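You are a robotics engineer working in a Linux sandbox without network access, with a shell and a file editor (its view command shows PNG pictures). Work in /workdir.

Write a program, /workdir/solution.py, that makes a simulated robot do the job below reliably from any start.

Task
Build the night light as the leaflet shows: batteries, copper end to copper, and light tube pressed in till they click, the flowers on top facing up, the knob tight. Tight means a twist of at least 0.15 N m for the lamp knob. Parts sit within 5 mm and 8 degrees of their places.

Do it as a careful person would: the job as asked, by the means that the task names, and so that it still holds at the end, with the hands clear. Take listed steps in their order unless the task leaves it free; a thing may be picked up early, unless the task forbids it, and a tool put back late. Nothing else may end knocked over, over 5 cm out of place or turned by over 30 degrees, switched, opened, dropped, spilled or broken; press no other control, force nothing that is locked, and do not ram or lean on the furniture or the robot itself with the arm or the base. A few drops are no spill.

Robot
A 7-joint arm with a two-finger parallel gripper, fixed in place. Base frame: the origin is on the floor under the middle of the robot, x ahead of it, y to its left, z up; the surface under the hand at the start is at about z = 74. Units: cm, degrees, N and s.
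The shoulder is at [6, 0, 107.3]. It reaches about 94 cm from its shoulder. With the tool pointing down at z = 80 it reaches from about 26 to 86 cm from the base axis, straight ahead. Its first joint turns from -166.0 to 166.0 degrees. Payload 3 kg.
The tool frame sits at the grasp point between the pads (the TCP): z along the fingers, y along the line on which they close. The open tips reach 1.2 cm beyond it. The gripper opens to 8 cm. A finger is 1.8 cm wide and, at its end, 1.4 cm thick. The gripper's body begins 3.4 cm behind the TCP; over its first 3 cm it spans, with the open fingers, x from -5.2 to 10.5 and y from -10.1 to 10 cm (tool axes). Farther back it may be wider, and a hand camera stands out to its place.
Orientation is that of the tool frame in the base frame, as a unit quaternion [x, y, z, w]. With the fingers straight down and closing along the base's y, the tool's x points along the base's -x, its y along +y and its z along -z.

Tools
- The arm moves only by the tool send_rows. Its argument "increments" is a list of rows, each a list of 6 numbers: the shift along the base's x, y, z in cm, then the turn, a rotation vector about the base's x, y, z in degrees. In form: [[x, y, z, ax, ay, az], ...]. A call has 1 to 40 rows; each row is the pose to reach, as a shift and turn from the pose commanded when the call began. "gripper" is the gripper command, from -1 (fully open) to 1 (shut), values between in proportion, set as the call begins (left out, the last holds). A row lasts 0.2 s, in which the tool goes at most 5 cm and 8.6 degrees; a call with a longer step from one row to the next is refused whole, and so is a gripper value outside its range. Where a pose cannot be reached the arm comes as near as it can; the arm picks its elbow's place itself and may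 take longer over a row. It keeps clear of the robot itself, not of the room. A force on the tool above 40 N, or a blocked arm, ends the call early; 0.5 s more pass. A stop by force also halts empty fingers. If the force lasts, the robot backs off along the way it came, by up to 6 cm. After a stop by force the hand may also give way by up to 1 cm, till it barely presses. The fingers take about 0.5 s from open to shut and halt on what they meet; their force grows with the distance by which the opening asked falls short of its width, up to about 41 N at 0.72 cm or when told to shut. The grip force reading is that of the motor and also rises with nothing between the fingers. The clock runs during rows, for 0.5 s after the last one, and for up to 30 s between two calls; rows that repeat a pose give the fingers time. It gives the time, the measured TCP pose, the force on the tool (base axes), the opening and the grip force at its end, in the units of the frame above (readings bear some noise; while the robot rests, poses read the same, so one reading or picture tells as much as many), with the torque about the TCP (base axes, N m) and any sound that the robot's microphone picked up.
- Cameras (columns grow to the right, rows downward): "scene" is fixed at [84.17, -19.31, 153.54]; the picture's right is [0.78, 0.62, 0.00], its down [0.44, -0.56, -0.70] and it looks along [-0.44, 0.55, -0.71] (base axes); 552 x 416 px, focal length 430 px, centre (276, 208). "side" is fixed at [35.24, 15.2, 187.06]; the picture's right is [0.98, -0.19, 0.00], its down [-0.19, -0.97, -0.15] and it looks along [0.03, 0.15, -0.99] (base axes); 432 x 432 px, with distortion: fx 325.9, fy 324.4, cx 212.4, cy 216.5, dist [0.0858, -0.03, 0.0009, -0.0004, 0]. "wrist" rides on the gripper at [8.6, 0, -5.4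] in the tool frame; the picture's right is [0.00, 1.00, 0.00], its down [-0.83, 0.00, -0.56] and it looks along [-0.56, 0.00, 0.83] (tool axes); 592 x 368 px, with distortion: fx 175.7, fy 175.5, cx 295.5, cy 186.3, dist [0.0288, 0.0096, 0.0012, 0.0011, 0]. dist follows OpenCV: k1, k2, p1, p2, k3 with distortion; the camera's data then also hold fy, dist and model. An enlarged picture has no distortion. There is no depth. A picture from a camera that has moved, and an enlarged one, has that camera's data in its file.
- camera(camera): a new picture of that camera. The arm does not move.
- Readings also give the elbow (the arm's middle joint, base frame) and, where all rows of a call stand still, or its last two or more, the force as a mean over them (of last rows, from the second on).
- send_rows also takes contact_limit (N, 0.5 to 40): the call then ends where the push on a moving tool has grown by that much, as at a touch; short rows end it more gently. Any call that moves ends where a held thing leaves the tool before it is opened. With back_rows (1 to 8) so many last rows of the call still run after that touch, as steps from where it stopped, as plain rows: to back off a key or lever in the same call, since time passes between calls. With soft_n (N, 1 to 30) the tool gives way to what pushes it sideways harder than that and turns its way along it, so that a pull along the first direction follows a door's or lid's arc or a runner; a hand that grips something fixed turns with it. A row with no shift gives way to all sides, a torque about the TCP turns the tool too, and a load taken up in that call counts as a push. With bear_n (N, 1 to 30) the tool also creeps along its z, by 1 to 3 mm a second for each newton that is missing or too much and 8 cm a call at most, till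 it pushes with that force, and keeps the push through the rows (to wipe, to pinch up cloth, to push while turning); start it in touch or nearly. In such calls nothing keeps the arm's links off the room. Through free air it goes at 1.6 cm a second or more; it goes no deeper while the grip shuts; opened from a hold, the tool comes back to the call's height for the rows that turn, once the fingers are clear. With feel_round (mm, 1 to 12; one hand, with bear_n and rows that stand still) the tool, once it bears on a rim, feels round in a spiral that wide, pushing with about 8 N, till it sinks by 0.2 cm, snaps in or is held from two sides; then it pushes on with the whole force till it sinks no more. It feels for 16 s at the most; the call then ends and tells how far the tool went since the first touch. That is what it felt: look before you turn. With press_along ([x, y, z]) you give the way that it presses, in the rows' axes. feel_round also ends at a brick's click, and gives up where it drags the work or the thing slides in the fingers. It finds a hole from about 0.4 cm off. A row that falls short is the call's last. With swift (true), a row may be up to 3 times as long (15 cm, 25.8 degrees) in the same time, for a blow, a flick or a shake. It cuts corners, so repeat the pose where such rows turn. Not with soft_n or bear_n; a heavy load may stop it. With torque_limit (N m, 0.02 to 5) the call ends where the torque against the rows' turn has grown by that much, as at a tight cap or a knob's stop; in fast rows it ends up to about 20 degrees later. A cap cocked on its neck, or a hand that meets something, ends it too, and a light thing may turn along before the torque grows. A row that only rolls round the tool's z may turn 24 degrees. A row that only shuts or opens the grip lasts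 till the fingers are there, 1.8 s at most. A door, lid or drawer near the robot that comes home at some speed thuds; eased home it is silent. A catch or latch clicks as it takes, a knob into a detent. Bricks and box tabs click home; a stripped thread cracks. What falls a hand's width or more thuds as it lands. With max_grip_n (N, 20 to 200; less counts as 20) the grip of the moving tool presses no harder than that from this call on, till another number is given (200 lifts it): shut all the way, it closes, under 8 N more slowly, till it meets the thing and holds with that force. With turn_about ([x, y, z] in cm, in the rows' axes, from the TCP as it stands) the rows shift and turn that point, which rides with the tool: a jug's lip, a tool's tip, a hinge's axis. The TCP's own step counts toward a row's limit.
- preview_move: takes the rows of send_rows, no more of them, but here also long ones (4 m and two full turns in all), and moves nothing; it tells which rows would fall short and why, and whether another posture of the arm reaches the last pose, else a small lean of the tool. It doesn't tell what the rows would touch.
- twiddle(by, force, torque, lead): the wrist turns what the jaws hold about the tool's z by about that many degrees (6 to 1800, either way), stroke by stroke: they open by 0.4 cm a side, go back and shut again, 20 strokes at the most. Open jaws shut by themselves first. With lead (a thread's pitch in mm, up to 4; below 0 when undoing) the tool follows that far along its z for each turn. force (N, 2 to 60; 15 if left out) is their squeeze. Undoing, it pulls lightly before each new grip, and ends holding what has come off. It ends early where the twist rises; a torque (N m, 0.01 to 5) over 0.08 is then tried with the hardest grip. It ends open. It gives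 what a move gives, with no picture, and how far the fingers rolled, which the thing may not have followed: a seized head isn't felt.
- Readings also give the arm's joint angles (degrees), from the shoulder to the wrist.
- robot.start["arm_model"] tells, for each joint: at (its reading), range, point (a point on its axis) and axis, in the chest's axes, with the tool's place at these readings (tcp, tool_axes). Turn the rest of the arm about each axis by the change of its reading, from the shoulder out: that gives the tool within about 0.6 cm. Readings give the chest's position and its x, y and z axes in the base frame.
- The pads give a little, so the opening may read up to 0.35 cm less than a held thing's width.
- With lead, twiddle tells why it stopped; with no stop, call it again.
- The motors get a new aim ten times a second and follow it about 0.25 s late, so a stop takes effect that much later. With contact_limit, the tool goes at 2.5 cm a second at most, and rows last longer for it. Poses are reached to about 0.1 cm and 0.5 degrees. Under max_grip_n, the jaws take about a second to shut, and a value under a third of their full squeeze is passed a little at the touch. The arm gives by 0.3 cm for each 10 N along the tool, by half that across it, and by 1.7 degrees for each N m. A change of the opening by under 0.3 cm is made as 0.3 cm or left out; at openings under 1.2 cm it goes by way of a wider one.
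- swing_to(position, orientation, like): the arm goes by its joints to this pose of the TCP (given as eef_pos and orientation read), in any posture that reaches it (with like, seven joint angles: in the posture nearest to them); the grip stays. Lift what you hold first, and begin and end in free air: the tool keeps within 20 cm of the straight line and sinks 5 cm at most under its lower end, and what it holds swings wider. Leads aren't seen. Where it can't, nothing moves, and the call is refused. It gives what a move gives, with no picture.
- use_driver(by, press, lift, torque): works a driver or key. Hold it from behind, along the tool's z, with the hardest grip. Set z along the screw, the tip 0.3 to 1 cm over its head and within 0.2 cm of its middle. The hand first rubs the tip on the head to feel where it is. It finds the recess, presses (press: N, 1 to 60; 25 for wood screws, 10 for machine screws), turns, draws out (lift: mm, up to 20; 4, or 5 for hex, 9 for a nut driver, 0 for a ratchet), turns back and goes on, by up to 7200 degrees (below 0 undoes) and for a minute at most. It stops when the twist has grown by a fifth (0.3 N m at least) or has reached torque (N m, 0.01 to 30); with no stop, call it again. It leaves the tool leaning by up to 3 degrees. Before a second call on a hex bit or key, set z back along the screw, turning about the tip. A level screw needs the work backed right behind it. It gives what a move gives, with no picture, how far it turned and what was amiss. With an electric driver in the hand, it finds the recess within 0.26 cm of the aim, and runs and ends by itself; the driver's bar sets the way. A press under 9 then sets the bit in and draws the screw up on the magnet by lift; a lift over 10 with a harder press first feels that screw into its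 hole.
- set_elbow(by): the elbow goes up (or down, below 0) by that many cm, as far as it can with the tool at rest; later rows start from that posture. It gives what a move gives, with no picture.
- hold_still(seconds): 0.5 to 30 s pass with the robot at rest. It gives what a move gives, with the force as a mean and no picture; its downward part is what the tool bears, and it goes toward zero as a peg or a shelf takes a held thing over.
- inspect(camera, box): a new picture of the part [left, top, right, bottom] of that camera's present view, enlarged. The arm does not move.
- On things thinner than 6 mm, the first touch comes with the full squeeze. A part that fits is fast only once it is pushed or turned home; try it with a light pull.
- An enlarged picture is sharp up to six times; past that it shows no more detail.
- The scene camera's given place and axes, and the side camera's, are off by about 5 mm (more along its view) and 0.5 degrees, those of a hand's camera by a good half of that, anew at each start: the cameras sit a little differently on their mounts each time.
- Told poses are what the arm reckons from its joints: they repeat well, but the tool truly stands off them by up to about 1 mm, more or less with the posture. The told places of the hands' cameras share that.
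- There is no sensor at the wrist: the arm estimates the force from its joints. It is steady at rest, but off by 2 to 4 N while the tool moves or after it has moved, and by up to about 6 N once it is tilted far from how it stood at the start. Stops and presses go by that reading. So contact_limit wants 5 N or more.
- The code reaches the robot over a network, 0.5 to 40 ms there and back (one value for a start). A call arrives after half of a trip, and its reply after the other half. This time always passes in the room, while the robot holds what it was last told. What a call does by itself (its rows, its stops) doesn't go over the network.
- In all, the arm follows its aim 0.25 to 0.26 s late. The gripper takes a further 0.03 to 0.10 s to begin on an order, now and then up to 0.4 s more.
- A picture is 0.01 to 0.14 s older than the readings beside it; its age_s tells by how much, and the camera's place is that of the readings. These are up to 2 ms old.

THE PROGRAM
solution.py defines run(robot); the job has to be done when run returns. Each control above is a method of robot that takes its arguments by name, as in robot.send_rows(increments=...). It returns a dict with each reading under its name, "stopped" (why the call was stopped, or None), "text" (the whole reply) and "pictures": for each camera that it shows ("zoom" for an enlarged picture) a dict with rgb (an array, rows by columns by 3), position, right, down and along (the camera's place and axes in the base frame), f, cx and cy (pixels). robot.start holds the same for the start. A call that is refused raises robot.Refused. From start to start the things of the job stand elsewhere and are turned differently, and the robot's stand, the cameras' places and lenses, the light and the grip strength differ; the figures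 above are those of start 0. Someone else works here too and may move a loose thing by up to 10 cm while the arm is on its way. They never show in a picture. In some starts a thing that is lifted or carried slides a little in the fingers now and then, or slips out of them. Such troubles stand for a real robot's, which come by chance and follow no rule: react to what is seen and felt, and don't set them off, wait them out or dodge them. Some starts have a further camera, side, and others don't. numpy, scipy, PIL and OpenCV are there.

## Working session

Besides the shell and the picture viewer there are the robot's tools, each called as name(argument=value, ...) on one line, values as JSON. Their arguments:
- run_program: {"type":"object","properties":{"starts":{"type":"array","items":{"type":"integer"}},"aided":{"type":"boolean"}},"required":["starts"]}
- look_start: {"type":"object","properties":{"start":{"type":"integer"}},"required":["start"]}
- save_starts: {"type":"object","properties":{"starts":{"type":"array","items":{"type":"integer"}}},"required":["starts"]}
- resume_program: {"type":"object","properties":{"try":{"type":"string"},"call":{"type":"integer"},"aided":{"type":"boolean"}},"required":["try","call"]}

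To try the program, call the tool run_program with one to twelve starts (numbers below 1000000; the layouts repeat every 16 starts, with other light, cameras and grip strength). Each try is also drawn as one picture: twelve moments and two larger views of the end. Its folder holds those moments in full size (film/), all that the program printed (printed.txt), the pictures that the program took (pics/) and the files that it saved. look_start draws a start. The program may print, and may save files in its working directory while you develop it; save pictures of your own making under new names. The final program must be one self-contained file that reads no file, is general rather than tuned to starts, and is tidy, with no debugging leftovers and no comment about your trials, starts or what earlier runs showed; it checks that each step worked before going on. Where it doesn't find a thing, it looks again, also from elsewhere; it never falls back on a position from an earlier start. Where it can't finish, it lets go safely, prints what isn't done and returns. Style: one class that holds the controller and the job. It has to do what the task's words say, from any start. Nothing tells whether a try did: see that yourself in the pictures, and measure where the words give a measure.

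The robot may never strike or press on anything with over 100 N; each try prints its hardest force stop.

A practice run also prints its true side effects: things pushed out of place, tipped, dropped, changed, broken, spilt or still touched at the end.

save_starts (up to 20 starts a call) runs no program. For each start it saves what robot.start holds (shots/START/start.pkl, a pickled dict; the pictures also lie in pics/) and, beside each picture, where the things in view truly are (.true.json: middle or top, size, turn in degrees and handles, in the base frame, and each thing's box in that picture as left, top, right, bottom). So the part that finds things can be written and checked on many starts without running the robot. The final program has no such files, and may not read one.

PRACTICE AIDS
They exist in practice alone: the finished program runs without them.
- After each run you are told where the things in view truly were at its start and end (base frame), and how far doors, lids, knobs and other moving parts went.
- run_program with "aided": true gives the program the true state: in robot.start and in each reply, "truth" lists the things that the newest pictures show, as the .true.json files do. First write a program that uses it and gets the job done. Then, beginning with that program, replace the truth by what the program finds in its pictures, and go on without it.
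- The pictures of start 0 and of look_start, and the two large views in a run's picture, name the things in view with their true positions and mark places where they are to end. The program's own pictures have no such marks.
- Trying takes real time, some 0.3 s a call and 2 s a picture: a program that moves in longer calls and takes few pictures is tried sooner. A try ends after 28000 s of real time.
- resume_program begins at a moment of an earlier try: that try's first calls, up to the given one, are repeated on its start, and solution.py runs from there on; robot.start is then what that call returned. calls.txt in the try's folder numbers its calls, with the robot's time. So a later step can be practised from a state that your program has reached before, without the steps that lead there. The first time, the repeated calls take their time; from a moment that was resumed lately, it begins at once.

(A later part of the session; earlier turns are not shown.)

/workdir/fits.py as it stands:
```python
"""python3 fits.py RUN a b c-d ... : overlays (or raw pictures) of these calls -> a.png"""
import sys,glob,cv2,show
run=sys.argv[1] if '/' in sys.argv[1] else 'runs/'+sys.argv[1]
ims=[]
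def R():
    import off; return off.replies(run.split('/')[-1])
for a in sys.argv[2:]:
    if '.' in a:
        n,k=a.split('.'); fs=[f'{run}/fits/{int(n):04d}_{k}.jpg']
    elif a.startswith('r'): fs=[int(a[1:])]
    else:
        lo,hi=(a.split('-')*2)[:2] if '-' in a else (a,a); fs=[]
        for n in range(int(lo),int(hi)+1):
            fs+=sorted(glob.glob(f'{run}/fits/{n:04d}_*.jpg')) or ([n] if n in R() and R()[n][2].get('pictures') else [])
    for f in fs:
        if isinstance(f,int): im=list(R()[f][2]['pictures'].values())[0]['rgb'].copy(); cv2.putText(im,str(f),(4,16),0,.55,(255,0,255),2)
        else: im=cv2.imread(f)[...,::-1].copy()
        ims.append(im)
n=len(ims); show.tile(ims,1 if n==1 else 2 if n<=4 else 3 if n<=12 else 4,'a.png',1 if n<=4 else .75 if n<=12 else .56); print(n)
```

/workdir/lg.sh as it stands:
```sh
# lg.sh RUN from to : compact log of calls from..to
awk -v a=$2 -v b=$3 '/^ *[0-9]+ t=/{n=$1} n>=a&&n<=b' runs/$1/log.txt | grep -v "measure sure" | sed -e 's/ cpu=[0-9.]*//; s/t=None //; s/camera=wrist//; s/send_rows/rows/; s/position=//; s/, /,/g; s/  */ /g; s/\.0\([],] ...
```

run_program(starts=[62,63,65,66,67,70,71,72,73,74,75,77], aided=true)

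```text
start 62: the program ran to its end; ended at 801 s after 530 calls; force stops 0; side effects: none; picture: runs/034_start62/film.png
truly, at the start (base frame, cm): lamp foot middle [66.2, -9.6, 76.7], turned 46.0 degrees; battery cover middle [60.4, 37.3, 76.6], turned -101.0 degrees; red ring middle [41.9, -30.0, 75.4], turned -21.0 degrees; mirror disc middle [46.5, -41.0, 81.2], turned -91.0 degrees; orange ring middle [78.6, -26.5, 74.9], turned 138.0 degrees; mirror disc middle [52.1, -41.1, 81.2], turned -91.0 degrees; yellow ring middle [47.6, -53.0, 74.9], turned -123.0 degrees; mirror disc middle [57.7, -41.2, 81.2], turned -91.0 degrees; green ring middle [51.5, -29.1, 75.7], turned -148.0 degrees; mirror disc middle [63.3, -41.4, 81.2], turned -91.0 degrees; blue ring middle [56.0, -24.3, 75.7], turned 96.0 degrees; violet flower disc middle [68.9, -41.5, 81.2], turned -91.0 degrees; fibre washer middle [52.4, 24.3, 75.9], turned -89.0 degrees; lamp battery middle [42.7, 30.6, 75.5], turned 79.0 degrees; lamp battery middle [63.1, 15.3, 75.5], turned 133.0 degrees; light tube middle [54.1, 13.8, 81.3], turned -89.0 degrees
truly, at the end (base frame, cm): lamp foot middle [66.2, -9.5, 76.7], turned 46.0 degrees; battery cover middle [66.2, -9.6, 77.5], turned -155.0 degrees; red ring middle [66.2, -9.5, 80.7], turned 122.0 degrees; mirror disc middle [66.2, -9.5, 81.7], turned -36.0 degrees; orange ring middle [66.2, -9.6, 82.6], turned 106.0 degrees; mirror disc middle [66.2, -9.5, 83.6], turned -42.0 degrees; yellow ring middle [66.2, -9.6, 84.5], turned -119.0 degrees; mirror disc middle [66.2, -9.6, 85.5], turned -42.0 degrees; green ring middle [66.2, -9.6, 86.5], turned -153.0 degrees; mirror disc middle [66.2, -9.6, 87.4], turned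 -42.0 degrees; blue ring middle [66.2, -9.5, 88.4], turned 84.0 degrees; violet flower disc middle [66.2, -9.5, 89.3], turned 54.0 degrees; fibre washer middle [66.2, -9.6, 89.5], turned -137.0 degrees; lamp battery middle [63.9, -11.9, 76.6], turned 46.0 degrees; lamp battery middle [68.5, -7.2, 76.6], turned 46.0 degrees; light tube middle [66.2, -9.5, 84.6], turned -113.0 degrees
The night light is built.
calls 530 time 801.2

start 63: the program ran to its end; ended at 750 s after 492 calls; force stops 0; side effects: none; picture: runs/034_start63/film.png
truly, at the start (base frame, cm): lamp foot middle [51.1, 52.4, 76.7], turned -55.0 degrees; battery cover middle [14.9, 76.8, 76.7], turned -15.0 degrees; red ring middle [58.3, 18.5, 75.7], turned -148.0 degrees; mirror disc middle [67.1, 6.5, 81.2], turned -45.0 degrees; orange ring middle [74.8, 38.5, 75.7], turned 147.0 degrees; mirror disc middle [71.1, 10.4, 81.2], turned -45.0 degrees; yellow ring middle [61.6, 15.1, 75.7], turned -127.0 degrees; mirror disc middle [75.1, 14.4, 81.2], turned -45.0 degrees; green ring middle [67.4, 22.7, 75.7], turned 32.0 degrees; mirror disc middle [79.1, 18.3, 81.2], turned -45.0 degrees; blue ring middle [65.4, 18.2, 75.7], turned -35.0 degrees; violet flower disc middle [83.1, 22.2, 81.2], turned -45.0 degrees; fibre washer middle [17.8, 63.9, 75.9], turned -48.0 degrees; lamp battery middle [19.0, 54.0, 75.5], turned 89.0 degrees; lamp battery middle [32.4, 65.9, 75.5], turned 41.0 degrees; light tube middle [26.0, 57.1, 81.3], turned -48.0 degrees
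truly, at the end (base frame, cm): lamp foot middle [51.1, 52.4, 76.7], turned -55.0 degrees; battery cover middle [51.2, 52.4, 77.5], turned -30.0 degrees; red ring middle [51.2, 52.4, 80.7], turned -89.0 degrees; mirror disc middle [51.1, 52.4, 81.7], turned 20.0 degrees; orange ring middle [51.1, 52.4, 82.6], turned 153.0 degrees; mirror disc middle [51.1, 52.4, 83.6], turned 20.0 degrees; yellow ring middle [51.1, 52.4, 84.5], turned -77.0 degrees; mirror disc middle [51.1, 52.4, 85.5], turned 16.0 degrees; green ring middle [51.1, 52.4, 86.5], turned 37.0 degrees; mirror disc middle [51.1, 52.4, 87.4], turned 19.0 degrees; blue ring middle [51.1, 52.4, 88.4], turned 23.0 degrees; violet flower disc middle [51.1, 52.4, 89.3], turned 92.0 degrees; fibre washer middle [51.1, 52.4, 89.5], turned -79.0 degrees; lamp battery middle [53.0, 49.7, 76.7], turned -54.0 degrees; lamp battery middle [49.2, 55.1, 76.6], turned -55.0 degrees; light tube middle [51.1, 52.4, 84.6], turned -74.0 degrees
The night light is built.
calls 492 time 749.5

start 65: the program ran to its end; ended at 855 s after 527 calls; force stops 0; side effects: none; picture: runs/034_start65/film.png
truly, at the start (base frame, cm): lamp foot middle [54.9, 55.3, 76.7], turned -71.0 degrees; battery cover middle [8.1, 77.9, 76.7], turned 46.0 degrees; red ring middle [62.4, 35.0, 75.4], turned 120.0 degrees; mirror disc middle [69.0, 12.8, 81.2], turned -41.0 degrees; orange ring middle [69.2, 53.1, 74.9], turned -43.0 degrees; mirror disc middle [72.6, 17.0, 81.2], turned -41.0 degrees; yellow ring middle [65.4, 23.3, 75.7], turned 92.0 degrees; mirror disc middle [76.3, 21.3, 81.2], turned -41.0 degrees; green ring middle [70.7, 30.8, 75.7], turned 116.0 degrees; mirror disc middle [79.9,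 25.5, 81.2], turned -41.0 degrees; blue ring middle [66.8, 38.5, 75.7], turned 75.0 degrees; violet flower disc middle [83.5, 29.8, 81.2], turned -41.0 degrees; fibre washer middle [17.6, 71.7, 75.9], turned -41.0 degrees; lamp battery middle [34.4, 72.6, 75.5], turned -56.0 degrees; lamp battery middle [25.0, 74.5, 75.5], turned -20.0 degrees; light tube middle [26.5, 65.9, 81.3], turned -41.0 degrees
truly, at the end (base frame, cm): lamp foot middle [54.9, 55.3, 76.7], turned -71.0 degrees; battery cover middle [54.9, 55.3, 77.5], turned 66.0 degrees; red ring middle [54.9, 55.3, 80.7], turned 28.0 degrees; mirror disc middle [54.9, 55.2, 81.7], turned 17.0 degrees; orange ring middle [54.9, 55.3, 82.6], turned -3.0 degrees; mirror disc middle [55.0, 55.3, 83.6], turned 13.0 degrees; yellow ring middle [55.0, 55.2, 84.5], turned 172.0 degrees; mirror disc middle [55.0, 55.2, 85.5], turned 13.0 degrees; green ring middle [55.0, 55.3, 86.5], turned 139.0 degrees; mirror disc middle [55.0, 55.3, 87.4], turned 23.0 degrees; blue ring middle [55.0, 55.3, 88.4], turned 94.0 degrees; violet flower disc middle [55.0, 55.3, 89.3], turned 87.0 degrees; fibre washer middle [55.0, 55.3, 89.5], turned -61.0 degrees; lamp battery middle [56.0, 52.2, 76.6], turned -71.0 degrees; lamp battery middle [53.8, 58.4, 76.7], turned -70.0 degrees; light tube middle [54.9, 55.3, 84.6], turned -62.0 degrees
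first battery: it cannot be placed as it is held
The night light is built.
calls 527 time 855.2

start 66: the program ran to its end; ended at 809 s after 510 calls; force stops 0; side effects: none; picture: runs/034_start66/film.png
truly, at the start (base frame, cm): lamp foot middle [43.3, 59.1, 76.7], turned 43.0 degrees; battery cover middle [19.0, 82.6, 76.7], turned 156.0 degrees; red ring middle [61.7, 37.1, 75.7], turned 8.0 degrees; mirror disc middle [62.2, 13.2, 81.2], turned -45.0 degrees; orange ring middle [65.9, 45.0, 75.4], turned -83.0 degrees; mirror disc middle [66.1, 17.2, 81.2], turned -45.0 degrees; yellow ring middle [45.9, 23.0, 75.4], turned 153.0 degrees; mirror disc middle [70.0, 21.1, 81.2], turned -45.0 degrees; green ring middle [53.2, 19.0, 75.7], turned -95.0 degrees; mirror disc middle [74.0, 25.1, 81.2], turned -45.0 degrees; blue ring middle [64.3, 30.8, 75.7], turned 50.0 degrees; violet flower disc middle [77.9, 29.1, 81.2], turned -45.0 degrees; fibre washer middle [17.0, 66.6, 75.9], turned -47.0 degrees; lamp battery middle [26.1, 73.7, 75.5], turned 161.0 degrees; lamp battery middle [31.2, 68.9, 75.5], turned 121.0 degrees; light tube middle [25.3, 60.0, 81.3], turned -47.0 degrees
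truly, at the end (base frame, cm): lamp foot middle [43.3, 59.1, 76.7], turned 43.0 degrees; battery cover middle [43.2, 59.1, 77.5], turned 139.0 degrees; red ring middle [43.3, 59.1, 80.7], turned -13.0 degrees; mirror disc middle [43.3, 59.2, 81.7], turned 26.0 degrees; orange ring middle [43.3, 59.1, 82.6], turned -145.0 degrees; mirror disc middle [43.3, 59.1, 83.6], turned 26.0 degrees; yellow ring middle [43.3, 59.1, 84.5], turned 12.0 degrees; mirror disc middle [43.3, 59.2, 85.5], turned 23.0 degrees; green ring middle [43.3, 59.2, 86.5], turned -58.0 degrees; mirror disc middle [43.3, 59.2, 87.4], turned 24.0 degrees; blue ring middle [43.3, 59.2, 88.4], turned 72.0 degrees; violet flower disc middle [43.3, 59.1, 89.3], turned 120.0 degrees; fibre washer middle [43.3, 59.1, 89.5], turned -62.0 degrees; lamp battery middle [40.9, 56.9, 76.6], turned 43.0 degrees; lamp battery middle [45.7, 61.4, 76.7], turned 43.0 degrees; light tube middle [43.3, 59.1, 84.6], turned -64.0 degrees
The night light is built.
calls 510 time 808.8

start 67: the program ran to its end; ended at 792 s after 487 calls; force stops 0; side effects: none; picture: runs/034_start67/film.png
truly, at the start (base frame, cm): lamp foot middle [49.2, 37.4, 76.7], turned 54.0 degrees; battery cover middle [13.3, 73.6, 76.7], turned 29.0 degrees; red ring middle [50.2, 7.3, 75.7], turned -168.0 degrees; mirror disc middle [57.5, 0.9, 81.2], turned -45.0 degrees; orange ring middle [76.4, 25.9, 74.9], turned -54.0 degrees; mirror disc middle [61.5, 4.8, 81.2], turned -45.0 degrees; yellow ring middle [42.8, 11.3, 75.7], turned 105.0 degrees; mirror disc middle [65.5, 8.7, 81.2], turned -45.0 degrees; green ring middle [51.9, 18.7, 75.7], turned 99.0 degrees; mirror disc middle [69.4, 12.7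, 81.2], turned -45.0 degrees; blue ring middle [56.3, -3.2, 75.7], turned 43.0 degrees; violet flower disc middle [73.4, 16.6, 81.2], turned -45.0 degrees; fibre washer middle [12.0, 60.7, 75.9], turned -46.0 degrees; lamp battery middle [12.4, 44.0, 75.5], turned 119.0 degrees; lamp battery middle [25.5, 56.3, 75.5], turned 91.0 degrees; light tube middle [20.3, 54.2, 81.3], turned -46.0 degrees
truly, at the end (base frame, cm): lamp foot middle [49.2, 37.4, 76.7], turned 54.0 degrees; battery cover middle [49.2, 37.5, 77.5], turned 13.0 degrees; red ring middle [49.2, 37.4, 80.7], turned -138.0 degrees; mirror disc middle [49.2, 37.4, 81.7], turned 6.0 degrees; orange ring middle [49.2, 37.4, 82.6], turned -104.0 degrees; mirror disc middle [49.2, 37.5, 83.6], turned 6.0 degrees; yellow ring middle [49.2, 37.4, 84.5], turned 141.0 degrees; mirror disc middle [49.1, 37.4, 85.5], turned 6.0 degrees; green ring middle [49.1, 37.4, 86.5], turned 128.0 degrees; mirror disc middle [49.1, 37.4, 87.4], turned 6.0 degrees; blue ring middle [49.2, 37.4, 88.4], turned 41.0 degrees; violet flower disc middle [49.2, 37.4, 89.3], turned 99.0 degrees; fibre washer middle [49.2, 37.4, 89.5], turned -74.0 degrees; lamp battery middle [51.1, 40.1, 76.6], turned 54.0 degrees; lamp battery middle [47.2, 34.8, 76.7], turned 54.0 degrees; light tube middle [49.2, 37.4, 84.6], turned -72.0 degrees
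The night light is built.
calls 487 time 792.0

start 70: the program ran to its end; ended at 806 s after 524 calls; force stops 0; side effects: none; picture: runs/034_start70/film.png
truly, at the start (base frame, cm): lamp foot middle [48.6, 49.3, 76.7], turned 124.0 degrees; battery cover middle [17.0, 74.6, 76.7], turned -100.0 degrees; red ring middle [47.7, 26.6, 75.7], turned 125.0 degrees; mirror disc middle [58.4, 10.5, 81.2], turned -41.0 degrees; orange ring middle [67.2, 37.4, 75.7], turned 70.0 degrees; mirror disc middle [62.1, 14.7, 81.2], turned -41.0 degrees; yellow ring middle [53.1, 10.8, 75.7], turned -27.0 degrees; mirror disc middle [65.8, 19.0, 81.2], turned -41.0 degrees; green ring middle [60.5, 28.3, 75.7], turned -114.0 degrees; mirror disc middle [69.4, 23.2, 81.2], turned -41.0 degrees; blue ring middle [55.8, 22.0, 75.7], turned -173.0 degrees; violet flower disc middle [73.1, 27.4, 81.2], turned -41.0 degrees; fibre washer middle [13.6, 62.4, 75.9], turned -43.0 degrees; lamp battery middle [7.0, 62.3, 75.5], turned -132.0 degrees; lamp battery middle [17.9, 54.8, 75.5], turned -125.0 degrees; light tube middle [22.4, 56.4, 81.3], turned -43.0 degrees
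truly, at the end (base frame, cm): lamp foot middle [48.6, 49.3, 76.7], turned 124.0 degrees; battery cover middle [48.6, 49.4, 77.5], turned -115.0 degrees; red ring middle [48.6, 49.3, 80.7], turned 131.0 degrees; mirror disc middle [48.6, 49.3, 81.7], turned 10.0 degrees; orange ring middle [48.6, 49.2, 82.6], turned 151.0 degrees; mirror disc middle [48.6, 49.2, 83.6], turned 11.0 degrees; yellow ring middle [48.6, 49.3, 84.5], turned -20.0 degrees; mirror disc middle [48.6, 49.3, 85.5], turned 17.0 degrees; green ring middle [48.6, 49.3, 86.5], turned -94.0 degrees; mirror disc middle [48.6, 49.3, 87.4], turned 16.0 degrees; blue ring middle [48.7, 49.3, 88.4], turned -119.0 degrees; violet flower disc middle [48.7, 49.3, 89.3], turned 111.0 degrees; fibre washer middle [48.7, 49.3, 89.5], turned -79.0 degrees; lamp battery middle [50.5, 46.6, 76.7], turned 125.0 degrees; lamp battery middle [46.7, 52.0, 76.6], turned 124.0 degrees; light tube middle [48.6, 49.3, 84.6], turned -69.0 degrees
The night light is built.
calls 524 time 806.5

start 71: the program ran to its end; ended at 809 s after 496 calls; force stops 0; side effects: none; picture: runs/034_start71/film.png
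truly, at the start (base frame, cm): lamp foot middle [50.1, 39.7, 76.7], turned -98.0 degrees; battery cover middle [27.9, 73.7, 76.5], turned -41.0 degrees; red ring middle [70.1, -8.3, 75.7], turned -7.0 degrees; mirror disc middle [67.7, -1.3, 81.2], turned -45.0 degrees; orange ring middle [76.8, 33.1, 74.9], turned -48.0 degrees; mirror disc middle [71.6, 2.7, 81.2], turned -45.0 degrees; yellow ring middle [62.6, 8.5, 75.7], turned 19.0 degrees; mirror disc middle [75.6, 6.7, 81.2], turned -45.0 degrees; green ring middle [71.1, 17.5, 75.7], turned 20.0 degrees; mirror disc middle [79.6, 10.6, 81.2], turned -45.0 degrees; blue ring middle [53.1, 10.0, 75.7], turned -173.0 degrees; violet flower disc middle [83.5, 14.6, 81.2], turned -45.0 degrees; fibre washer middle [22.3, 53.3, 75.9], turned -48.0 degrees; lamp battery middle [19.9, 62.4, 75.5], turned 58.0 degrees; lamp battery middle [43.9, 47.4, 74.7], turned 129.0 degrees; light tube middle [30.5, 46.5, 81.3], turned -48.0 degrees
truly, at the end (base frame, cm): lamp foot middle [50.2, 39.7, 76.7], turned -98.0 degrees; battery cover middle [50.2, 39.8, 77.5], turned -67.0 degrees; red ring middle [50.1, 39.7, 80.7], turned -87.0 degrees; mirror disc middle [50.1, 39.7, 81.7], turned 24.0 degrees; orange ring middle [50.2, 39.7, 82.6], turned -36.0 degrees; mirror disc middle [50.2, 39.7, 83.6], turned 18.0 degrees; yellow ring middle [50.2, 39.7, 84.5], turned 81.0 degrees; mirror disc middle [50.2, 39.7, 85.5], turned 15.0 degrees; green ring middle [50.2, 39.7, 86.5], turned 51.0 degrees; mirror disc middle [50.2, 39.7, 87.4], turned 17.0 degrees; blue ring middle [50.2, 39.7, 88.4], turned -150.0 degrees; violet flower disc middle [50.1, 39.7, 89.3], turned 100.0 degrees; fibre washer middle [50.1,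 39.7, 89.5], turned -75.0 degrees; lamp battery middle [49.7, 36.5, 76.7], turned -98.0 degrees; lamp battery middle [50.6, 43.0, 76.6], turned -98.0 degrees; light tube middle [50.2, 39.7, 84.6], turned -56.0 degrees
The night light is built.
calls 496 time 808.6

start 72: the program ran to its end; ended at 820 s after 507 calls; force stops 0; side effects: none; picture: runs/034_start72/film.png
truly, at the start (base frame, cm): lamp foot middle [39.6, 50.5, 76.7], turned -83.0 degrees; battery cover middle [16.6, 84.6, 76.7], turned -169.0 degrees; red ring middle [41.2, 18.8, 75.7], turned -59.0 degrees; mirror disc middle [53.3, 9.9, 81.2], turned -50.0 degrees; orange ring middle [77.8, 44.8, 74.9], turned 64.0 degrees; mirror disc middle [57.6, 13.5, 81.2], turned -50.0 degrees; yellow ring middle [44.8, 14.7, 75.7], turned -140.0 degrees; mirror disc middle [61.8, 17.1, 81.2], turned -50.0 degrees; green ring middle [53.0, 22.8, 75.7], turned 151.0 degrees; mirror disc middle [66.1, 20.8, 81.2], turned -50.0 degrees; blue ring middle [45.8, 21.2, 75.7], turned -17.0 degrees; violet flower disc middle [70.4, 24.4, 81.2], turned -50.0 degrees; fibre washer middle [14.5, 66.6, 75.9], turned -47.0 degrees; lamp battery middle [27.2, 64.3, 75.5], turned 153.0 degrees; lamp battery middle [9.2, 74.1, 75.5], turned 19.0 degrees; light tube middle [22.8, 60.0, 81.3], turned -47.0 degrees
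truly, at the end (base frame, cm): lamp foot middle [39.6, 50.5, 76.7], turned -83.0 degrees; battery cover middle [39.6, 50.5, 77.5], turned 159.0 degrees; red ring middle [39.7, 50.5, 80.7], turned 9.0 degrees; mirror disc middle [39.6, 50.5, 81.7], turned 13.0 degrees; orange ring middle [39.7, 50.6, 82.6], turned 71.0 degrees; mirror disc middle [39.7, 50.6, 83.6], turned 20.0 degrees; yellow ring middle [39.7, 50.6, 84.5], turned -100.0 degrees; mirror disc middle [39.7, 50.6, 85.5], turned 19.0 degrees; green ring middle [39.7, 50.6, 86.5], turned -137.0 degrees; mirror disc middle [39.7, 50.6, 87.4], turned 18.0 degrees; blue ring middle [39.7, 50.6, 88.4], turned 6.0 degrees; violet flower disc middle [39.7, 50.6, 89.3], turned 114.0 degrees; fibre washer middle [39.7, 50.6, 89.5], turned -69.0 degrees; lamp battery middle [40.1, 47.3, 76.6], turned -83.0 degrees; lamp battery middle [39.2, 53.8, 76.6], turned -83.0 degrees; light tube middle [39.6, 50.5, 84.6], turned -60.0 degrees
The night light is built.
calls 507 time 820.0

start 73: the program ran to its end; ended at 980 s after 582 calls; force stops 0; side effects: none; picture: runs/034_start73/film.png
truly, at the start (base frame, cm): lamp foot middle [47.1, 66.0, 76.7], turned -144.0 degrees; battery cover middle [25.7, 80.2, 76.7], turned 57.0 degrees; red ring middle [46.3, 33.4, 75.4], turned 9.0 degrees; mirror disc middle [61.9, 21.0, 81.2], turned -46.0 degrees; orange ring middle [66.8, 50.4, 75.7], turned 55.0 degrees; mirror disc middle [66.0, 24.9, 81.2], turned -46.0 degrees; yellow ring middle [53.7, 19.9, 74.9], turned -86.0 degrees; mirror disc middle [70.0, 28.8, 81.2], turned -46.0 degrees; green ring middle [85.6, 35.6, 75.7], turned -11.0 degrees; mirror disc middle [74.1,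 32.6, 81.2], turned -46.0 degrees; blue ring middle [66.0, 38.1, 75.7], turned 35.0 degrees; violet flower disc middle [78.1, 36.5, 81.2], turned -46.0 degrees; fibre washer middle [12.3, 77.1, 75.9], turned -51.0 degrees; lamp battery middle [0.5, 77.0, 75.5], turned 174.0 degrees; lamp battery middle [9.9, 82.9, 75.5], turned 115.0 degrees; light tube middle [20.2, 69.9, 81.3], turned -51.0 degrees
truly, at the end (base frame, cm): lamp foot middle [47.1, 66.0, 76.7], turned -144.0 degrees; battery cover middle [47.0, 66.0, 77.5], turned 23.0 degrees; red ring middle [47.1, 66.0, 80.7], turned -69.0 degrees; mirror disc middle [47.1, 66.0, 81.7], turned 14.0 degrees; orange ring middle [47.1, 66.1, 82.6], turned 77.0 degrees; mirror disc middle [47.1, 66.0, 83.6], turned 16.0 degrees; yellow ring middle [47.1, 66.0, 84.5], turned -61.0 degrees; mirror disc middle [47.1, 66.0, 85.5], turned 29.0 degrees; green ring middle [47.1, 66.0, 86.5], turned 51.0 degrees; mirror disc middle [47.1, 66.0, 87.4], turned 28.0 degrees; blue ring middle [47.1, 66.0, 88.4], turned -14.0 degrees; violet flower disc middle [47.1, 66.0, 89.3], turned 110.0 degrees; fibre washer middle [47.1, 66.0, 89.5], turned -65.0 degrees; lamp battery middle [49.7, 68.0, 76.6], turned -144.0 degrees; lamp battery middle [44.4, 64.1, 76.7], turned -144.0 degrees; light tube middle [47.1, 66.0, 84.6], turned -65.0 degrees
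green ring: the hand does not get where it should
The night light is built.
calls 582 time 979.5

start 74: the program ran to its end; ended at 1015 s after 606 calls; force stops 0; side effects: none; picture: runs/034_start74/film.png
truly, at the start (base frame, cm): lamp foot middle [41.4, 46.6, 76.7], turned -160.0 degrees; battery cover middle [11.3, 82.3, 76.7], turned -147.0 degrees; red ring middle [80.9, 21.7, 75.7], turned 134.0 degrees; mirror disc middle [58.6, 7.0, 81.2], turned -45.0 degrees; orange ring middle [61.9, 45.6, 74.9], turned 37.0 degrees; mirror disc middle [62.6, 10.9, 81.2], turned -45.0 degrees; yellow ring middle [52.6, 15.2, 75.7], turned 80.0 degrees; mirror disc middle [66.6, 14.9, 81.2], turned -45.0 degrees; green ring middle [59.7, 1.3, 75.7], turned -13.0 degrees; mirror disc middle [70.5, 18.8, 81.2], turned -45.0 degrees; blue ring middle [47.0, 20.5, 75.7], turned 147.0 degrees; violet flower disc middle [74.5, 22.8, 81.2], turned -45.0 degrees; fibre washer middle [12.9, 67.5, 75.9], turned -50.0 degrees; lamp battery middle [4.9, 65.0, 75.5], turned -134.0 degrees; lamp battery middle [27.4, 60.3, 75.3], turned 34.0 degrees; light tube middle [20.8, 60.4, 81.3], turned -50.0 degrees
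truly, at the end (base frame, cm): lamp foot middle [41.4, 46.7, 76.7], turned -161.0 degrees; battery cover middle [41.5, 46.7, 77.5], turned 173.0 degrees; red ring middle [41.4, 46.6, 80.7], turned 15.0 degrees; mirror disc middle [41.4, 46.7, 81.7], turned 7.0 degrees; orange ring middle [41.5, 46.7, 82.6], turned 51.0 degrees; mirror disc middle [41.5, 46.7, 83.6], turned 23.0 degrees; yellow ring middle [41.5, 46.7, 84.5], turned 159.0 degrees; mirror disc middle [41.5, 46.7, 85.5], turned 21.0 degrees; green ring middle [41.5, 46.7, 86.5], turned -20.0 degrees; mirror disc middle [41.5, 46.7, 87.4], turned 22.0 degrees; blue ring middle [41.5, 46.7, 88.4], turned 168.0 degrees; violet flower disc middle [41.4, 46.6, 89.3], turned 80.0 degrees; fibre washer middle [41.4, 46.7, 89.5], turned -111.0 degrees; lamp battery middle [38.3, 45.6, 76.7], turned -161.0 degrees; lamp battery middle [44.6, 47.8, 76.7], turned -162.0 degrees; light tube middle [41.4, 46.7, 84.6], turned -72.0 degrees
first battery: it did not click
first battery: the fingers did not close on it as they should
first battery: the fingers did not close on it as they should
first battery: the fingers did not close on it as they should
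first battery: the fingers did not close on it as they should
The night light is built.
calls 606 time 1015.2

start 75: the program ran to its end; ended at 836 s after 509 calls; force stops 0; side effects: none; picture: runs/034_start75/film.png
truly, at the start (base frame, cm): lamp foot middle [48.8, 42.1, 76.7], turned 141.0 degrees; battery cover middle [10.8, 79.9, 76.7], turned 35.0 degrees; red ring middle [54.8, 24.4, 75.7], turned -152.0 degrees; mirror disc middle [56.7, 10.7, 81.2], turned -45.0 degrees; orange ring middle [82.4, 44.0, 74.9], turned 4.0 degrees; mirror disc middle [60.6, 14.7, 81.2], turned -45.0 degrees; yellow ring middle [43.8, 22.3, 75.7], turned 179.0 degrees; mirror disc middle [64.6, 18.7, 81.2], turned -45.0 degrees; green ring middle [57.2, 29.3, 75.7], turned 163.0 degrees; mirror disc middle [68.5, 22.7, 81.2], turned -45.0 degrees; blue ring middle [49.7, 18.1, 75.7], turned 48.0 degrees; violet flower disc middle [72.5, 26.7, 81.2], turned -45.0 degrees; fibre washer middle [13.7, 64.7, 75.9], turned -38.0 degrees; lamp battery middle [15.8, 50.1, 75.5], turned -116.0 degrees; lamp battery middle [30.2, 63.3, 75.5], turned 106.0 degrees; light tube middle [22.9, 59.4, 81.3], turned -38.0 degrees
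truly, at the end (base frame, cm): lamp foot middle [48.8, 42.1, 76.7], turned 141.0 degrees; battery cover middle [48.7, 42.2, 77.5], turned -14.0 degrees; red ring middle [48.7, 42.1, 80.7], turned -59.0 degrees; mirror disc middle [48.8, 42.1, 81.7], turned 11.0 degrees; orange ring middle [48.8, 42.1, 82.6], turned 31.0 degrees; mirror disc middle [48.8, 42.1, 83.6], turned 13.0 degrees; yellow ring middle [48.8, 42.1, 84.5], turned -171.0 degrees; mirror disc middle [48.8, 42.1, 85.5], turned 12.0 degrees; green ring middle [48.8, 42.1, 86.5], turned -137.0 degrees; mirror disc middle [48.8, 42.1, 87.4], turned 12.0 degrees; blue ring middle [48.8, 42.1, 88.4], turned 108.0 degrees; violet flower disc middle [48.8, 42.1, 89.3], turned 103.0 degrees; fibre washer middle [48.8, 42.1, 89.5], turned -66.0 degrees; lamp battery middle [51.4, 40.1, 76.6], turned 140.0 degrees; lamp battery middle [46.2, 44.2, 76.6], turned 141.0 degrees; light tube middle [48.8, 42.1, 84.6], turned -66.0 degrees
flower disc: it slipped out of the fingers
The night light is built.
calls 509 time 835.9

start 77: the program ran to its end; ended at 960 s after 567 calls; force stops 0; side effects: none; picture: runs/034_start77/film.png
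truly, at the start (base frame, cm): lamp foot middle [55.9, 51.5, 76.7], turned -147.0 degrees; battery cover middle [20.6, 81.1, 76.7], turned 63.0 degrees; red ring middle [64.4, 5.6, 75.4], turned 81.0 degrees; mirror disc middle [65.6, 11.6, 81.2], turned -47.0 degrees; orange ring middle [71.7, 41.5, 75.7], turned 136.0 degrees; mirror disc middle [69.7, 15.4, 81.2], turned -47.0 degrees; yellow ring middle [62.7, 29.6, 75.7], turned -50.0 degrees; mirror disc middle [73.8, 19.2, 81.2], turned -47.0 degrees; green ring middle [57.9, 19.3, 75.7], turned -149.0 degrees; mirror disc middle [77.9, 23.1, 81.2], turned -47.0 degrees; blue ring middle [59.4, 12.6, 75.7], turned -160.0 degrees; violet flower disc middle [82.0, 26.9, 81.2], turned -47.0 degrees; fibre washer middle [20.5, 66.6, 75.9], turned -52.0 degrees; lamp battery middle [24.9, 63.3, 75.5], turned 44.0 degrees; lamp battery middle [11.4, 70.0, 75.5], turned 60.0 degrees; light tube middle [28.2, 59.3, 81.3], turned -52.0 degrees
truly, at the end (base frame, cm): lamp foot middle [55.9, 51.5, 76.7], turned -146.0 degrees; battery cover middle [55.9, 51.6, 77.5], turned 26.0 degrees; red ring middle [55.9, 51.5, 80.7], turned 86.0 degrees; mirror disc middle [55.9, 51.6, 81.7], turned 1.0 degrees; orange ring middle [55.9, 51.6, 82.6], turned 162.0 degrees; mirror disc middle [55.9, 51.5, 83.6], turned 21.0 degrees; yellow ring middle [55.9, 51.5, 84.5], turned -26.0 degrees; mirror disc middle [55.9, 51.5, 85.5], turned 15.0 degrees; green ring middle [55.9, 51.5, 86.5], turned -88.0 degrees; mirror disc middle [55.9, 51.5, 87.4], turned 18.0 degrees; blue ring middle [55.9, 51.5, 88.4], turned -136.0 degrees; violet flower disc middle [55.9, 51.5, 89.3], turned 92.0 degrees; fibre washer middle [55.9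, 51.5, 89.5], turned -79.0 degrees; lamp battery middle [53.2, 49.7, 76.6], turned -147.0 degrees; lamp battery middle [58.7, 53.4, 76.7], turned -146.0 degrees; light tube middle [55.9, 51.5, 84.6], turned -79.0 degrees
first battery: it slipped out of the fingers
first battery: the fingers did not close on it as they should
first battery: it cannot be placed as it is held
The night light is built.
calls 567 time 960.5
```

```bash
cd /workdir; grep -nE "===|!!!" runs/034_start74/log.txt | head -20 | cut -c1-90; a=$(grep "=== do first" runs/034_start74/log.txt | head -1| tr -dc 0-9); sh lg.sh 034_start74 $a $((a+58)) 175 | grep -v "fit[0-9]"
```

```text
127:=== do first battery (state 56)
188:!!! first battery it did not click
189:=== recover (state 96)
191:=== do first battery (state 97)
207:!!! first battery the fingers did not close on it as they should
208:=== recover (state 106)
211:=== do first battery (state 108)
228:!!! first battery the fingers did not close on it as they should
229:=== recover (state 118)
232:=== do first battery (state 120)
249:!!! first battery the fingers did not close on it as they should
250:=== recover (state 130)
253:=== do first battery (state 132)
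270:!!! first battery the fingers did not close on it as they should
271:=== recover (state 142)
274:=== do first battery (state 144)
330:=== do second battery (state 182)
381:=== do cover (state 217)
425:=== do tube (state 245)
495:=== do red ring (state 285)
 56 inspect 
 remember red ring [80.98 21.59 75.53] axis [0. 0. 1.] | ERR [ 0.08 -0.11 -0.17] truth yaw 134.0 tilt 0
=== do first battery (state 56)
 57 t=52.5 rows n=1 to=[0,0,0,0,0,0] gripper=-0.67 -> p=[80.26,23.86,107.98] F=[-1.6,0.7,-0.2] w=6.7 
 58 t=58.8 swing_to [27.9,61,85.4] like=[70,35,-0,100,4,50,36] -> p=[27.89,60.99,85.42] F=[0.4,0.3,-0.8] w=6.7 
 59 inspect 
 remember first battery [27.43 60.25 75.16] axis [-0.53 0.82 0.22] | ERR [ 0.06 -0.1 -0.15] truth yaw 34.0 tilt 14
 60 t=60.5 rows n=2 to=[1.03,-1.03,-0.94,6.09,3.52,2.38] -> p=[28.96,60.05,84.56] F=[-1,-0.2,0.5] w=6.7 
 61 t=61.6 rows n=3 to=[-0.78,0.09,-5.02,-0.04,0.22,-0.02] -> p=[28.19,60.1,79.52] F=[0.4,1.1,-0.3] w=6.7 
 62 inspect 
 remember first battery [27.36 60.2 75.39] axis [-0.55 0.8 0.25] | ERR [-0. -0.15 0.08] truth yaw 34.0 tilt 14
 63 t=62.4 rows n=1 to=[-0.27,0.03,-1.04,-0.01,0.11,-0.02] -> p=[27.83,60.13,78.45] F=[0,0.2,0.1] w=6.7 
 64 t=64.0 rows n=6 to=[-0.24,0.08,-2.15,-0.01,0.11,-0.02] contact_limit=6 -> p=[27.69,60.21,76.3] F=[-0.7,-0.1,0.7] w=6.7 
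 65 t=65.5 rows n=1 to=[0,0,0,0,0,0] gripper=1.0 max_grip_n=200 -> p=[27.64,60.21,76.31] F=[-0.1,0.4,0.6] w=5.0 
 66 t=67.0 rows n=5 to=[0,0,3,0,0,0] -> p=[27.66,60.19,79.26] F=[-0.8,2.2,-1.2] w=5.0 
 67 t=67.7 rows n=1 to=[0,0,3,0,0,0] -> p=[27.66,60.16,82.26] F=[-0.8,-1.5,-1.4] w=5.0 
 68 t=69.2 swing_to [27.7,60.2,88.2] like=[65,30,4,105,9,47,28] -> p=[27.68,60.12,88.18] F=[-0.1,0.2,-0.5] w=5.0 
 69 t=74.0 swing_to [44.4,47.7,85] like=[51,28,-0,115,-1,36,-147] -> p=[44.36,47.65,84.93] F=[-1.4,1.8,-0.2] w=5.0 
 70 inspect 
 held first battery moved 0.38 in_hand [ 0.04 -0.02 1.01] axis [ 0.03 0.99 -0.13] | ERR [-0.06 0.03 0.01] truth yaw -160.0 tilt 8
 71 inspect 
 lamp ok [41.34 46.6 74.03] yaw -160.4 tilt 0.00 | ERR [-0.06 0. -2.67] truth yaw -160.0 tilt 0
 72 t=76.1 rows n=2 to=[0.13,-0.1,1.26,6.88,2.55,-1.3] -> p=[44.51,47.66,86.26] F=[-0.7,1.3,-1.2] w=5.0 
 73 inspect 
 held first battery moved 0.03 in_hand [ 0.05 -0.03 1.01] axis [ 0.02 0.99 -0.12] | ERR [-0.05 0.03 0.05] truth yaw -160.0 tilt 3
 74 inspect 
 lamp ok [41.34 46.6 73.99] yaw -160.4 tilt 0.00 | ERR [-0.06 -0. -2.71] truth yaw -160.0 tilt 0
 75 t=77.3 rows n=2 to=[-0.06,-0.03,-3.87,-0.37,0.2,-0.11] -> p=[44.52,47.58,82.4] F=[-0.9,0.4,0.3] w=5.0 
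 76 t=78.2 rows n=2 to=[-0.07,0.05,-2.91,-0.37,0.28,0.48] -> p=[44.43,47.63,79.5] F=[-0.3,0.5,0.8] w=5.0 
 77 t=80.1 rows n=7 to=[0,0,-0.28,0,0,0] -> p=[44.4,47.61,79.23] F=[-0.8,0.7,-0.6] w=5.0 
 78 t=82.0 rows n=7 to=[0,0,-0.28,0,0,0] -> p=[44.41,47.6,78.86] F=[0.9,-0.1,0.1] w=5.0 
 79 t=83.9 rows n=7 to=[0,0,-0.28,0,0,0] -> p=[44.36,47.6,78.61] F=[-2.1,-0.4,0] w=5.0 
 80 t=85.8 rows n=7 to=[0,0,-0.28,0,0,0] -> p=[44.39,47.53,78.56] F=[-1.9,0.6,4.4] w=5.0 
 81 t=86.7 rows n=1 to=[0.06,0.1,-0.17,0.49,-0.02,-0.01] contact_limit=6 -> p=[44.39,47.54,78.56] F=[-0.5,-0.4,2] w=5.0 stopped in row 1: the force on the tool changed by as m
 lowered True sway 0.15 left 0.97 release 0.80 entry 3.60
 82 t=87.6 rows n=1 to=[0,0,0,0,0,0] gripper=-0.52 -> p=[44.4,47.52,78.55] F=[-1.2,-0.4,-1.3] w=6.1 
 83 t=88.7 rows n=3 to=[0,0,5.46,0,0,0] -> p=[44.34,47.53,83.85] F=[-1.6,1.8,-0.7] w=6.1 
 84 inspect 
 85 t=89.6 rows n=1 to=[0.21,-0.02,-0.41,0.29,-0.28,-0.04] -> p=[44.57,47.55,83.52] F=[-1.1,-0.2,1.6] w=6.1 
 86 t=90.7 rows n=1 to=[0,0,0,0,0,0] gripper=1.0 max_grip_n=200 -> p=[44.56,47.55,83.52] F=[-1.1,-0.1,1.5] w=0.0 
 87 t=91.8 rows n=3 to=[-0.01,-0.04,-4.08,0.11,0.15,-0.01] -> p=[44.55,47.5,79.46] F=[-0.4,1.4,-0.9] w=0.0 
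 88 t=92.7 rows n=2 to=[0,0,-0.25,0,0,0] -> p=[44.55,47.48,79.24] F=[-0.7,-0.4,0.2] w=0.0 
 89 t=93.6 rows n=2 to=[0,0,-0.25,0,0,0] -> p=[44.6,47.51,79.09] F=[-0.4,-1,3.2] w=0.0 
 90 t=94.5 rows n=2 to=[0,0,-0.25,0,0,0] -> p=[44.63,47.44,78.82] F=[1,-1.1,6] w=0.0 
 91 t=95.4 rows n=2 to=[0,0,-0.25,0,0,0] -> p=[44.64,47.43,78.77] F=[0.3,-1.1,8.4] w=0.0 
 92 t=96.3 rows n=2 to=[0,0,-0.25,0,0,0] -> p=[44.65,47.44,78.77] F=[-1.7,-2.8,14.7] w=0.0 
 93 t=97.2 rows n=2 to=[0,0,-0.25,0,0,0] -> p=[44.67,47.47,78.77] F=[-2.6,-4.1,18.8] w=0.0 
 94 t=98.2 rows n=2 to=[0,0,-0.25,0,0,0] -> p=[44.69,47.5,78.75] F=[-4.2,-6,24.9] w=0.0 
 95 t=98.8 rows n=1 to=[0,0,1.03,0,0,0] -> p=[44.58,47.46,78.77] F=[0.1,-1.8,3.9] w=0.0 
 96 t=100.0 rows n=3 to=[0,0,5.21,0,0,0] -> p=[44.51,47.52,83.88] F=[-0.9,0.6,0.1] w=0.0 
!!! first battery it did not click
=== recover (state 96)
 97 t=100.9 rows n=1 to=[0,0,0,0,0,0] gripper=0.69 -> p=[44.52,47.52,83.9] F=[-1.7,0.4,0.1] w=1.21 
=== do first battery (state 97)
 98 t=101.9 rows n=1 to=[0,0,0,0,0,0] gripper=-0.67 -> p=[44.52,47.52,83.9] F=[-1.7,0.4,0.2] w=6.65 
 99 t=102.8 rows n=2 to=[-0.03,0.18,3.41,-6.84,-1.53,1.22] -> p=[44.52,47.58,87.38] F=[-0.3,-0.2,-0.1] w=6.65 
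 100 inspect 
 remember first battery [44.64 47.82 77.17] axis [ 0.32 -0.94 -0.15] | ERR [0.12 0.17 0.38] truth yaw -159.0 tilt 10
 101 t=103.8 rows n=1 to=[0.39,-0.39,-0.79,4.06,1.29,-0.65] -> p=[44.94,47.3,86.58] F=[-1,-0.1,1.8] w=6.65 
 102 t=104.9 rows n=3 to=[-0.15,0.25,-4.98,-0.03,0.02,-0.44] -> p=[44.75,47.51,81.61] F=[0.6,-0.3,0.3] w=6.65 
 103 inspect 
 remember first battery [44.48 47.75 76.94] axis [ 0.35 -0.93 -0.1 ] | ERR [-0.04 0.11 0.14] truth yaw -159.0 tilt 10
 104 t=105.7 rows n=1 to=[-0.13,0.06,-1.54,0.11,-0.1,0.25] -> p=[44.65,47.6,80.04] F=[-1.9,-0.6,0] w=6.65 
 105 t=107.4 rows n=6 to=[-0.08,0.12,-2.17,0.11,-0.1,0.25] contact_limit=6 -> p=[44.62,47.71,77.87] F=[-0.9,0.4,2.1] w=6.65 
 106 t=108.8 rows n=1 to=[0,0,0,0,0,0] gripper=1.0 max_grip_n=200 -> p=[44.53,47.64,77.88] F=[-0.4,1.3,1.6] w=5.59 
!!! first battery the fingers did not close on it as they should
=== recover (state 106)
 107 t=109.7 rows n=1 to=[0,0,0,0,0,0] gripper=-0.67 -> p=[44.53,47.64,77.88] F=[-0.1,1.2,0.7] w=6.7 
 108 t=111.0 rows n=4 to=[0,0,6.1,0,0,0] -> p=[44.57,47.65,83.97] F=[-0.3,1.1,-0.4] w=6.7 
=== do first battery (state 108)
 109 t=114.0 rows n=1 to=[0,0,0,0,0,0] gripper=-0.67 -> p=[44.56,47.67,83.94] F=[-0.4,1.1,-0.4] w=6.7 
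 110 t=119.1 swing_to [48.7,48.8,85.9] like=[45,46,-0,78,14,79,17] -> p=[48.74,48.79,85.89] F=[-0.4,0.2,-1.2] w=6.7 
 111 inspect 
 remember first battery [44.48 47.68 76.89] axis [ 0.34 -0.93 -0.11] | ERR [-0.05 0.03 0.09] truth yaw -159.0 tilt 10
 112 t=122.9 rows n=1 to=[0.5,-0.27,-0.82,0.77,3.59,-1.13] -> p=[49.2,48.54,85.07] F=[0.6,1.7,0.2] w=6.7 
 113 t=126.0 rows n=13 to=[-2.44,-0.47,-4.32,-0.22,0.04,-0.13] contact_limit=6 -> p=[46.74,48.07,80.69] F=[-0.3,1,1.1] w=6.7 
 114 t=126.7 rows n=1 to=[0.02,-0,0.06,0.27,0.01,-0.14] -> p=[46.75,48.06,80.81] F=[-0.9,1.6,0.1] w=6.7 
```

```bash
cd /workdir; export OMP_NUM_THREADS=1; sh lg.sh 034_start74 84 84; sh lg.sh 034_start74 144 182 150 | grep -E "remember|held|low|gripper=1.0|heard" ; python3 fits.py 034_start74 r70 r84 r100 r103
```

```text
 84 inspect 
 fit0 measure score 0.89 at [44.45 47.74 77.29] axis [ 0.34 -0.94 0.01]
 remember first battery [44.53 47.89 77.06] axis [ 0.33 -0.93 -0.14] | ERR [0.01 0.15 0.27] truth yaw -159.0 tilt 10
 remember first battery [44.47 47.85 76.93] axis [ 0.36 -0.93 -0.1 ] | ERR [-0.06 0.1 0.14] truth yaw -159.0 tilt 10
 154 t=211.1 rows n=1 to=[0,0,0,0,0,0] gripper=1.0 max_grip_n=200 -> p=[44.52,47.66,78.01] F=[2.2,-2.7,2.5] w=5.25 
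 fit0 measure_held score 0.86 at [44.25 47.62 84.76] axis [ 0. 0.06 -1. ]
 held first battery moved 0.53 in_hand [ 0.01 -0.04 1.41] axis [0.02 1. 0.05] | ERR [-0.08 0.06 0.06] truth yaw -160.0 tilt 8
 fit0 measure_held score 0.90 at [44.36 47.85 86.61] axis [ 0.05 -0.02 -1. ]
 held first battery moved 0.02 in_hand [ 0.01 -0.04 1.41] axis [0.02 1. 0.05] | ERR [-0.09 0.02 0. ] truth yaw -160.0 tilt 8
 lowered True sway 0.15 left 0.86 release 0.80 entry 3.60
 173 t=228.8 rows n=1 to=[0,0,0,0,0,0] gripper=1.0 max_grip_n=200 -> p=[44.36,48,83.4] F=[-1.8,0.3,0.9] w=0.0 
 179 t=234.2 rows n=2 to=[0,0,-0.25,0,0,0] -> p=[44.4,48.05,78.62] F=[-1.6,-1.5,7.5] w=0.0 heard: snap
4
```

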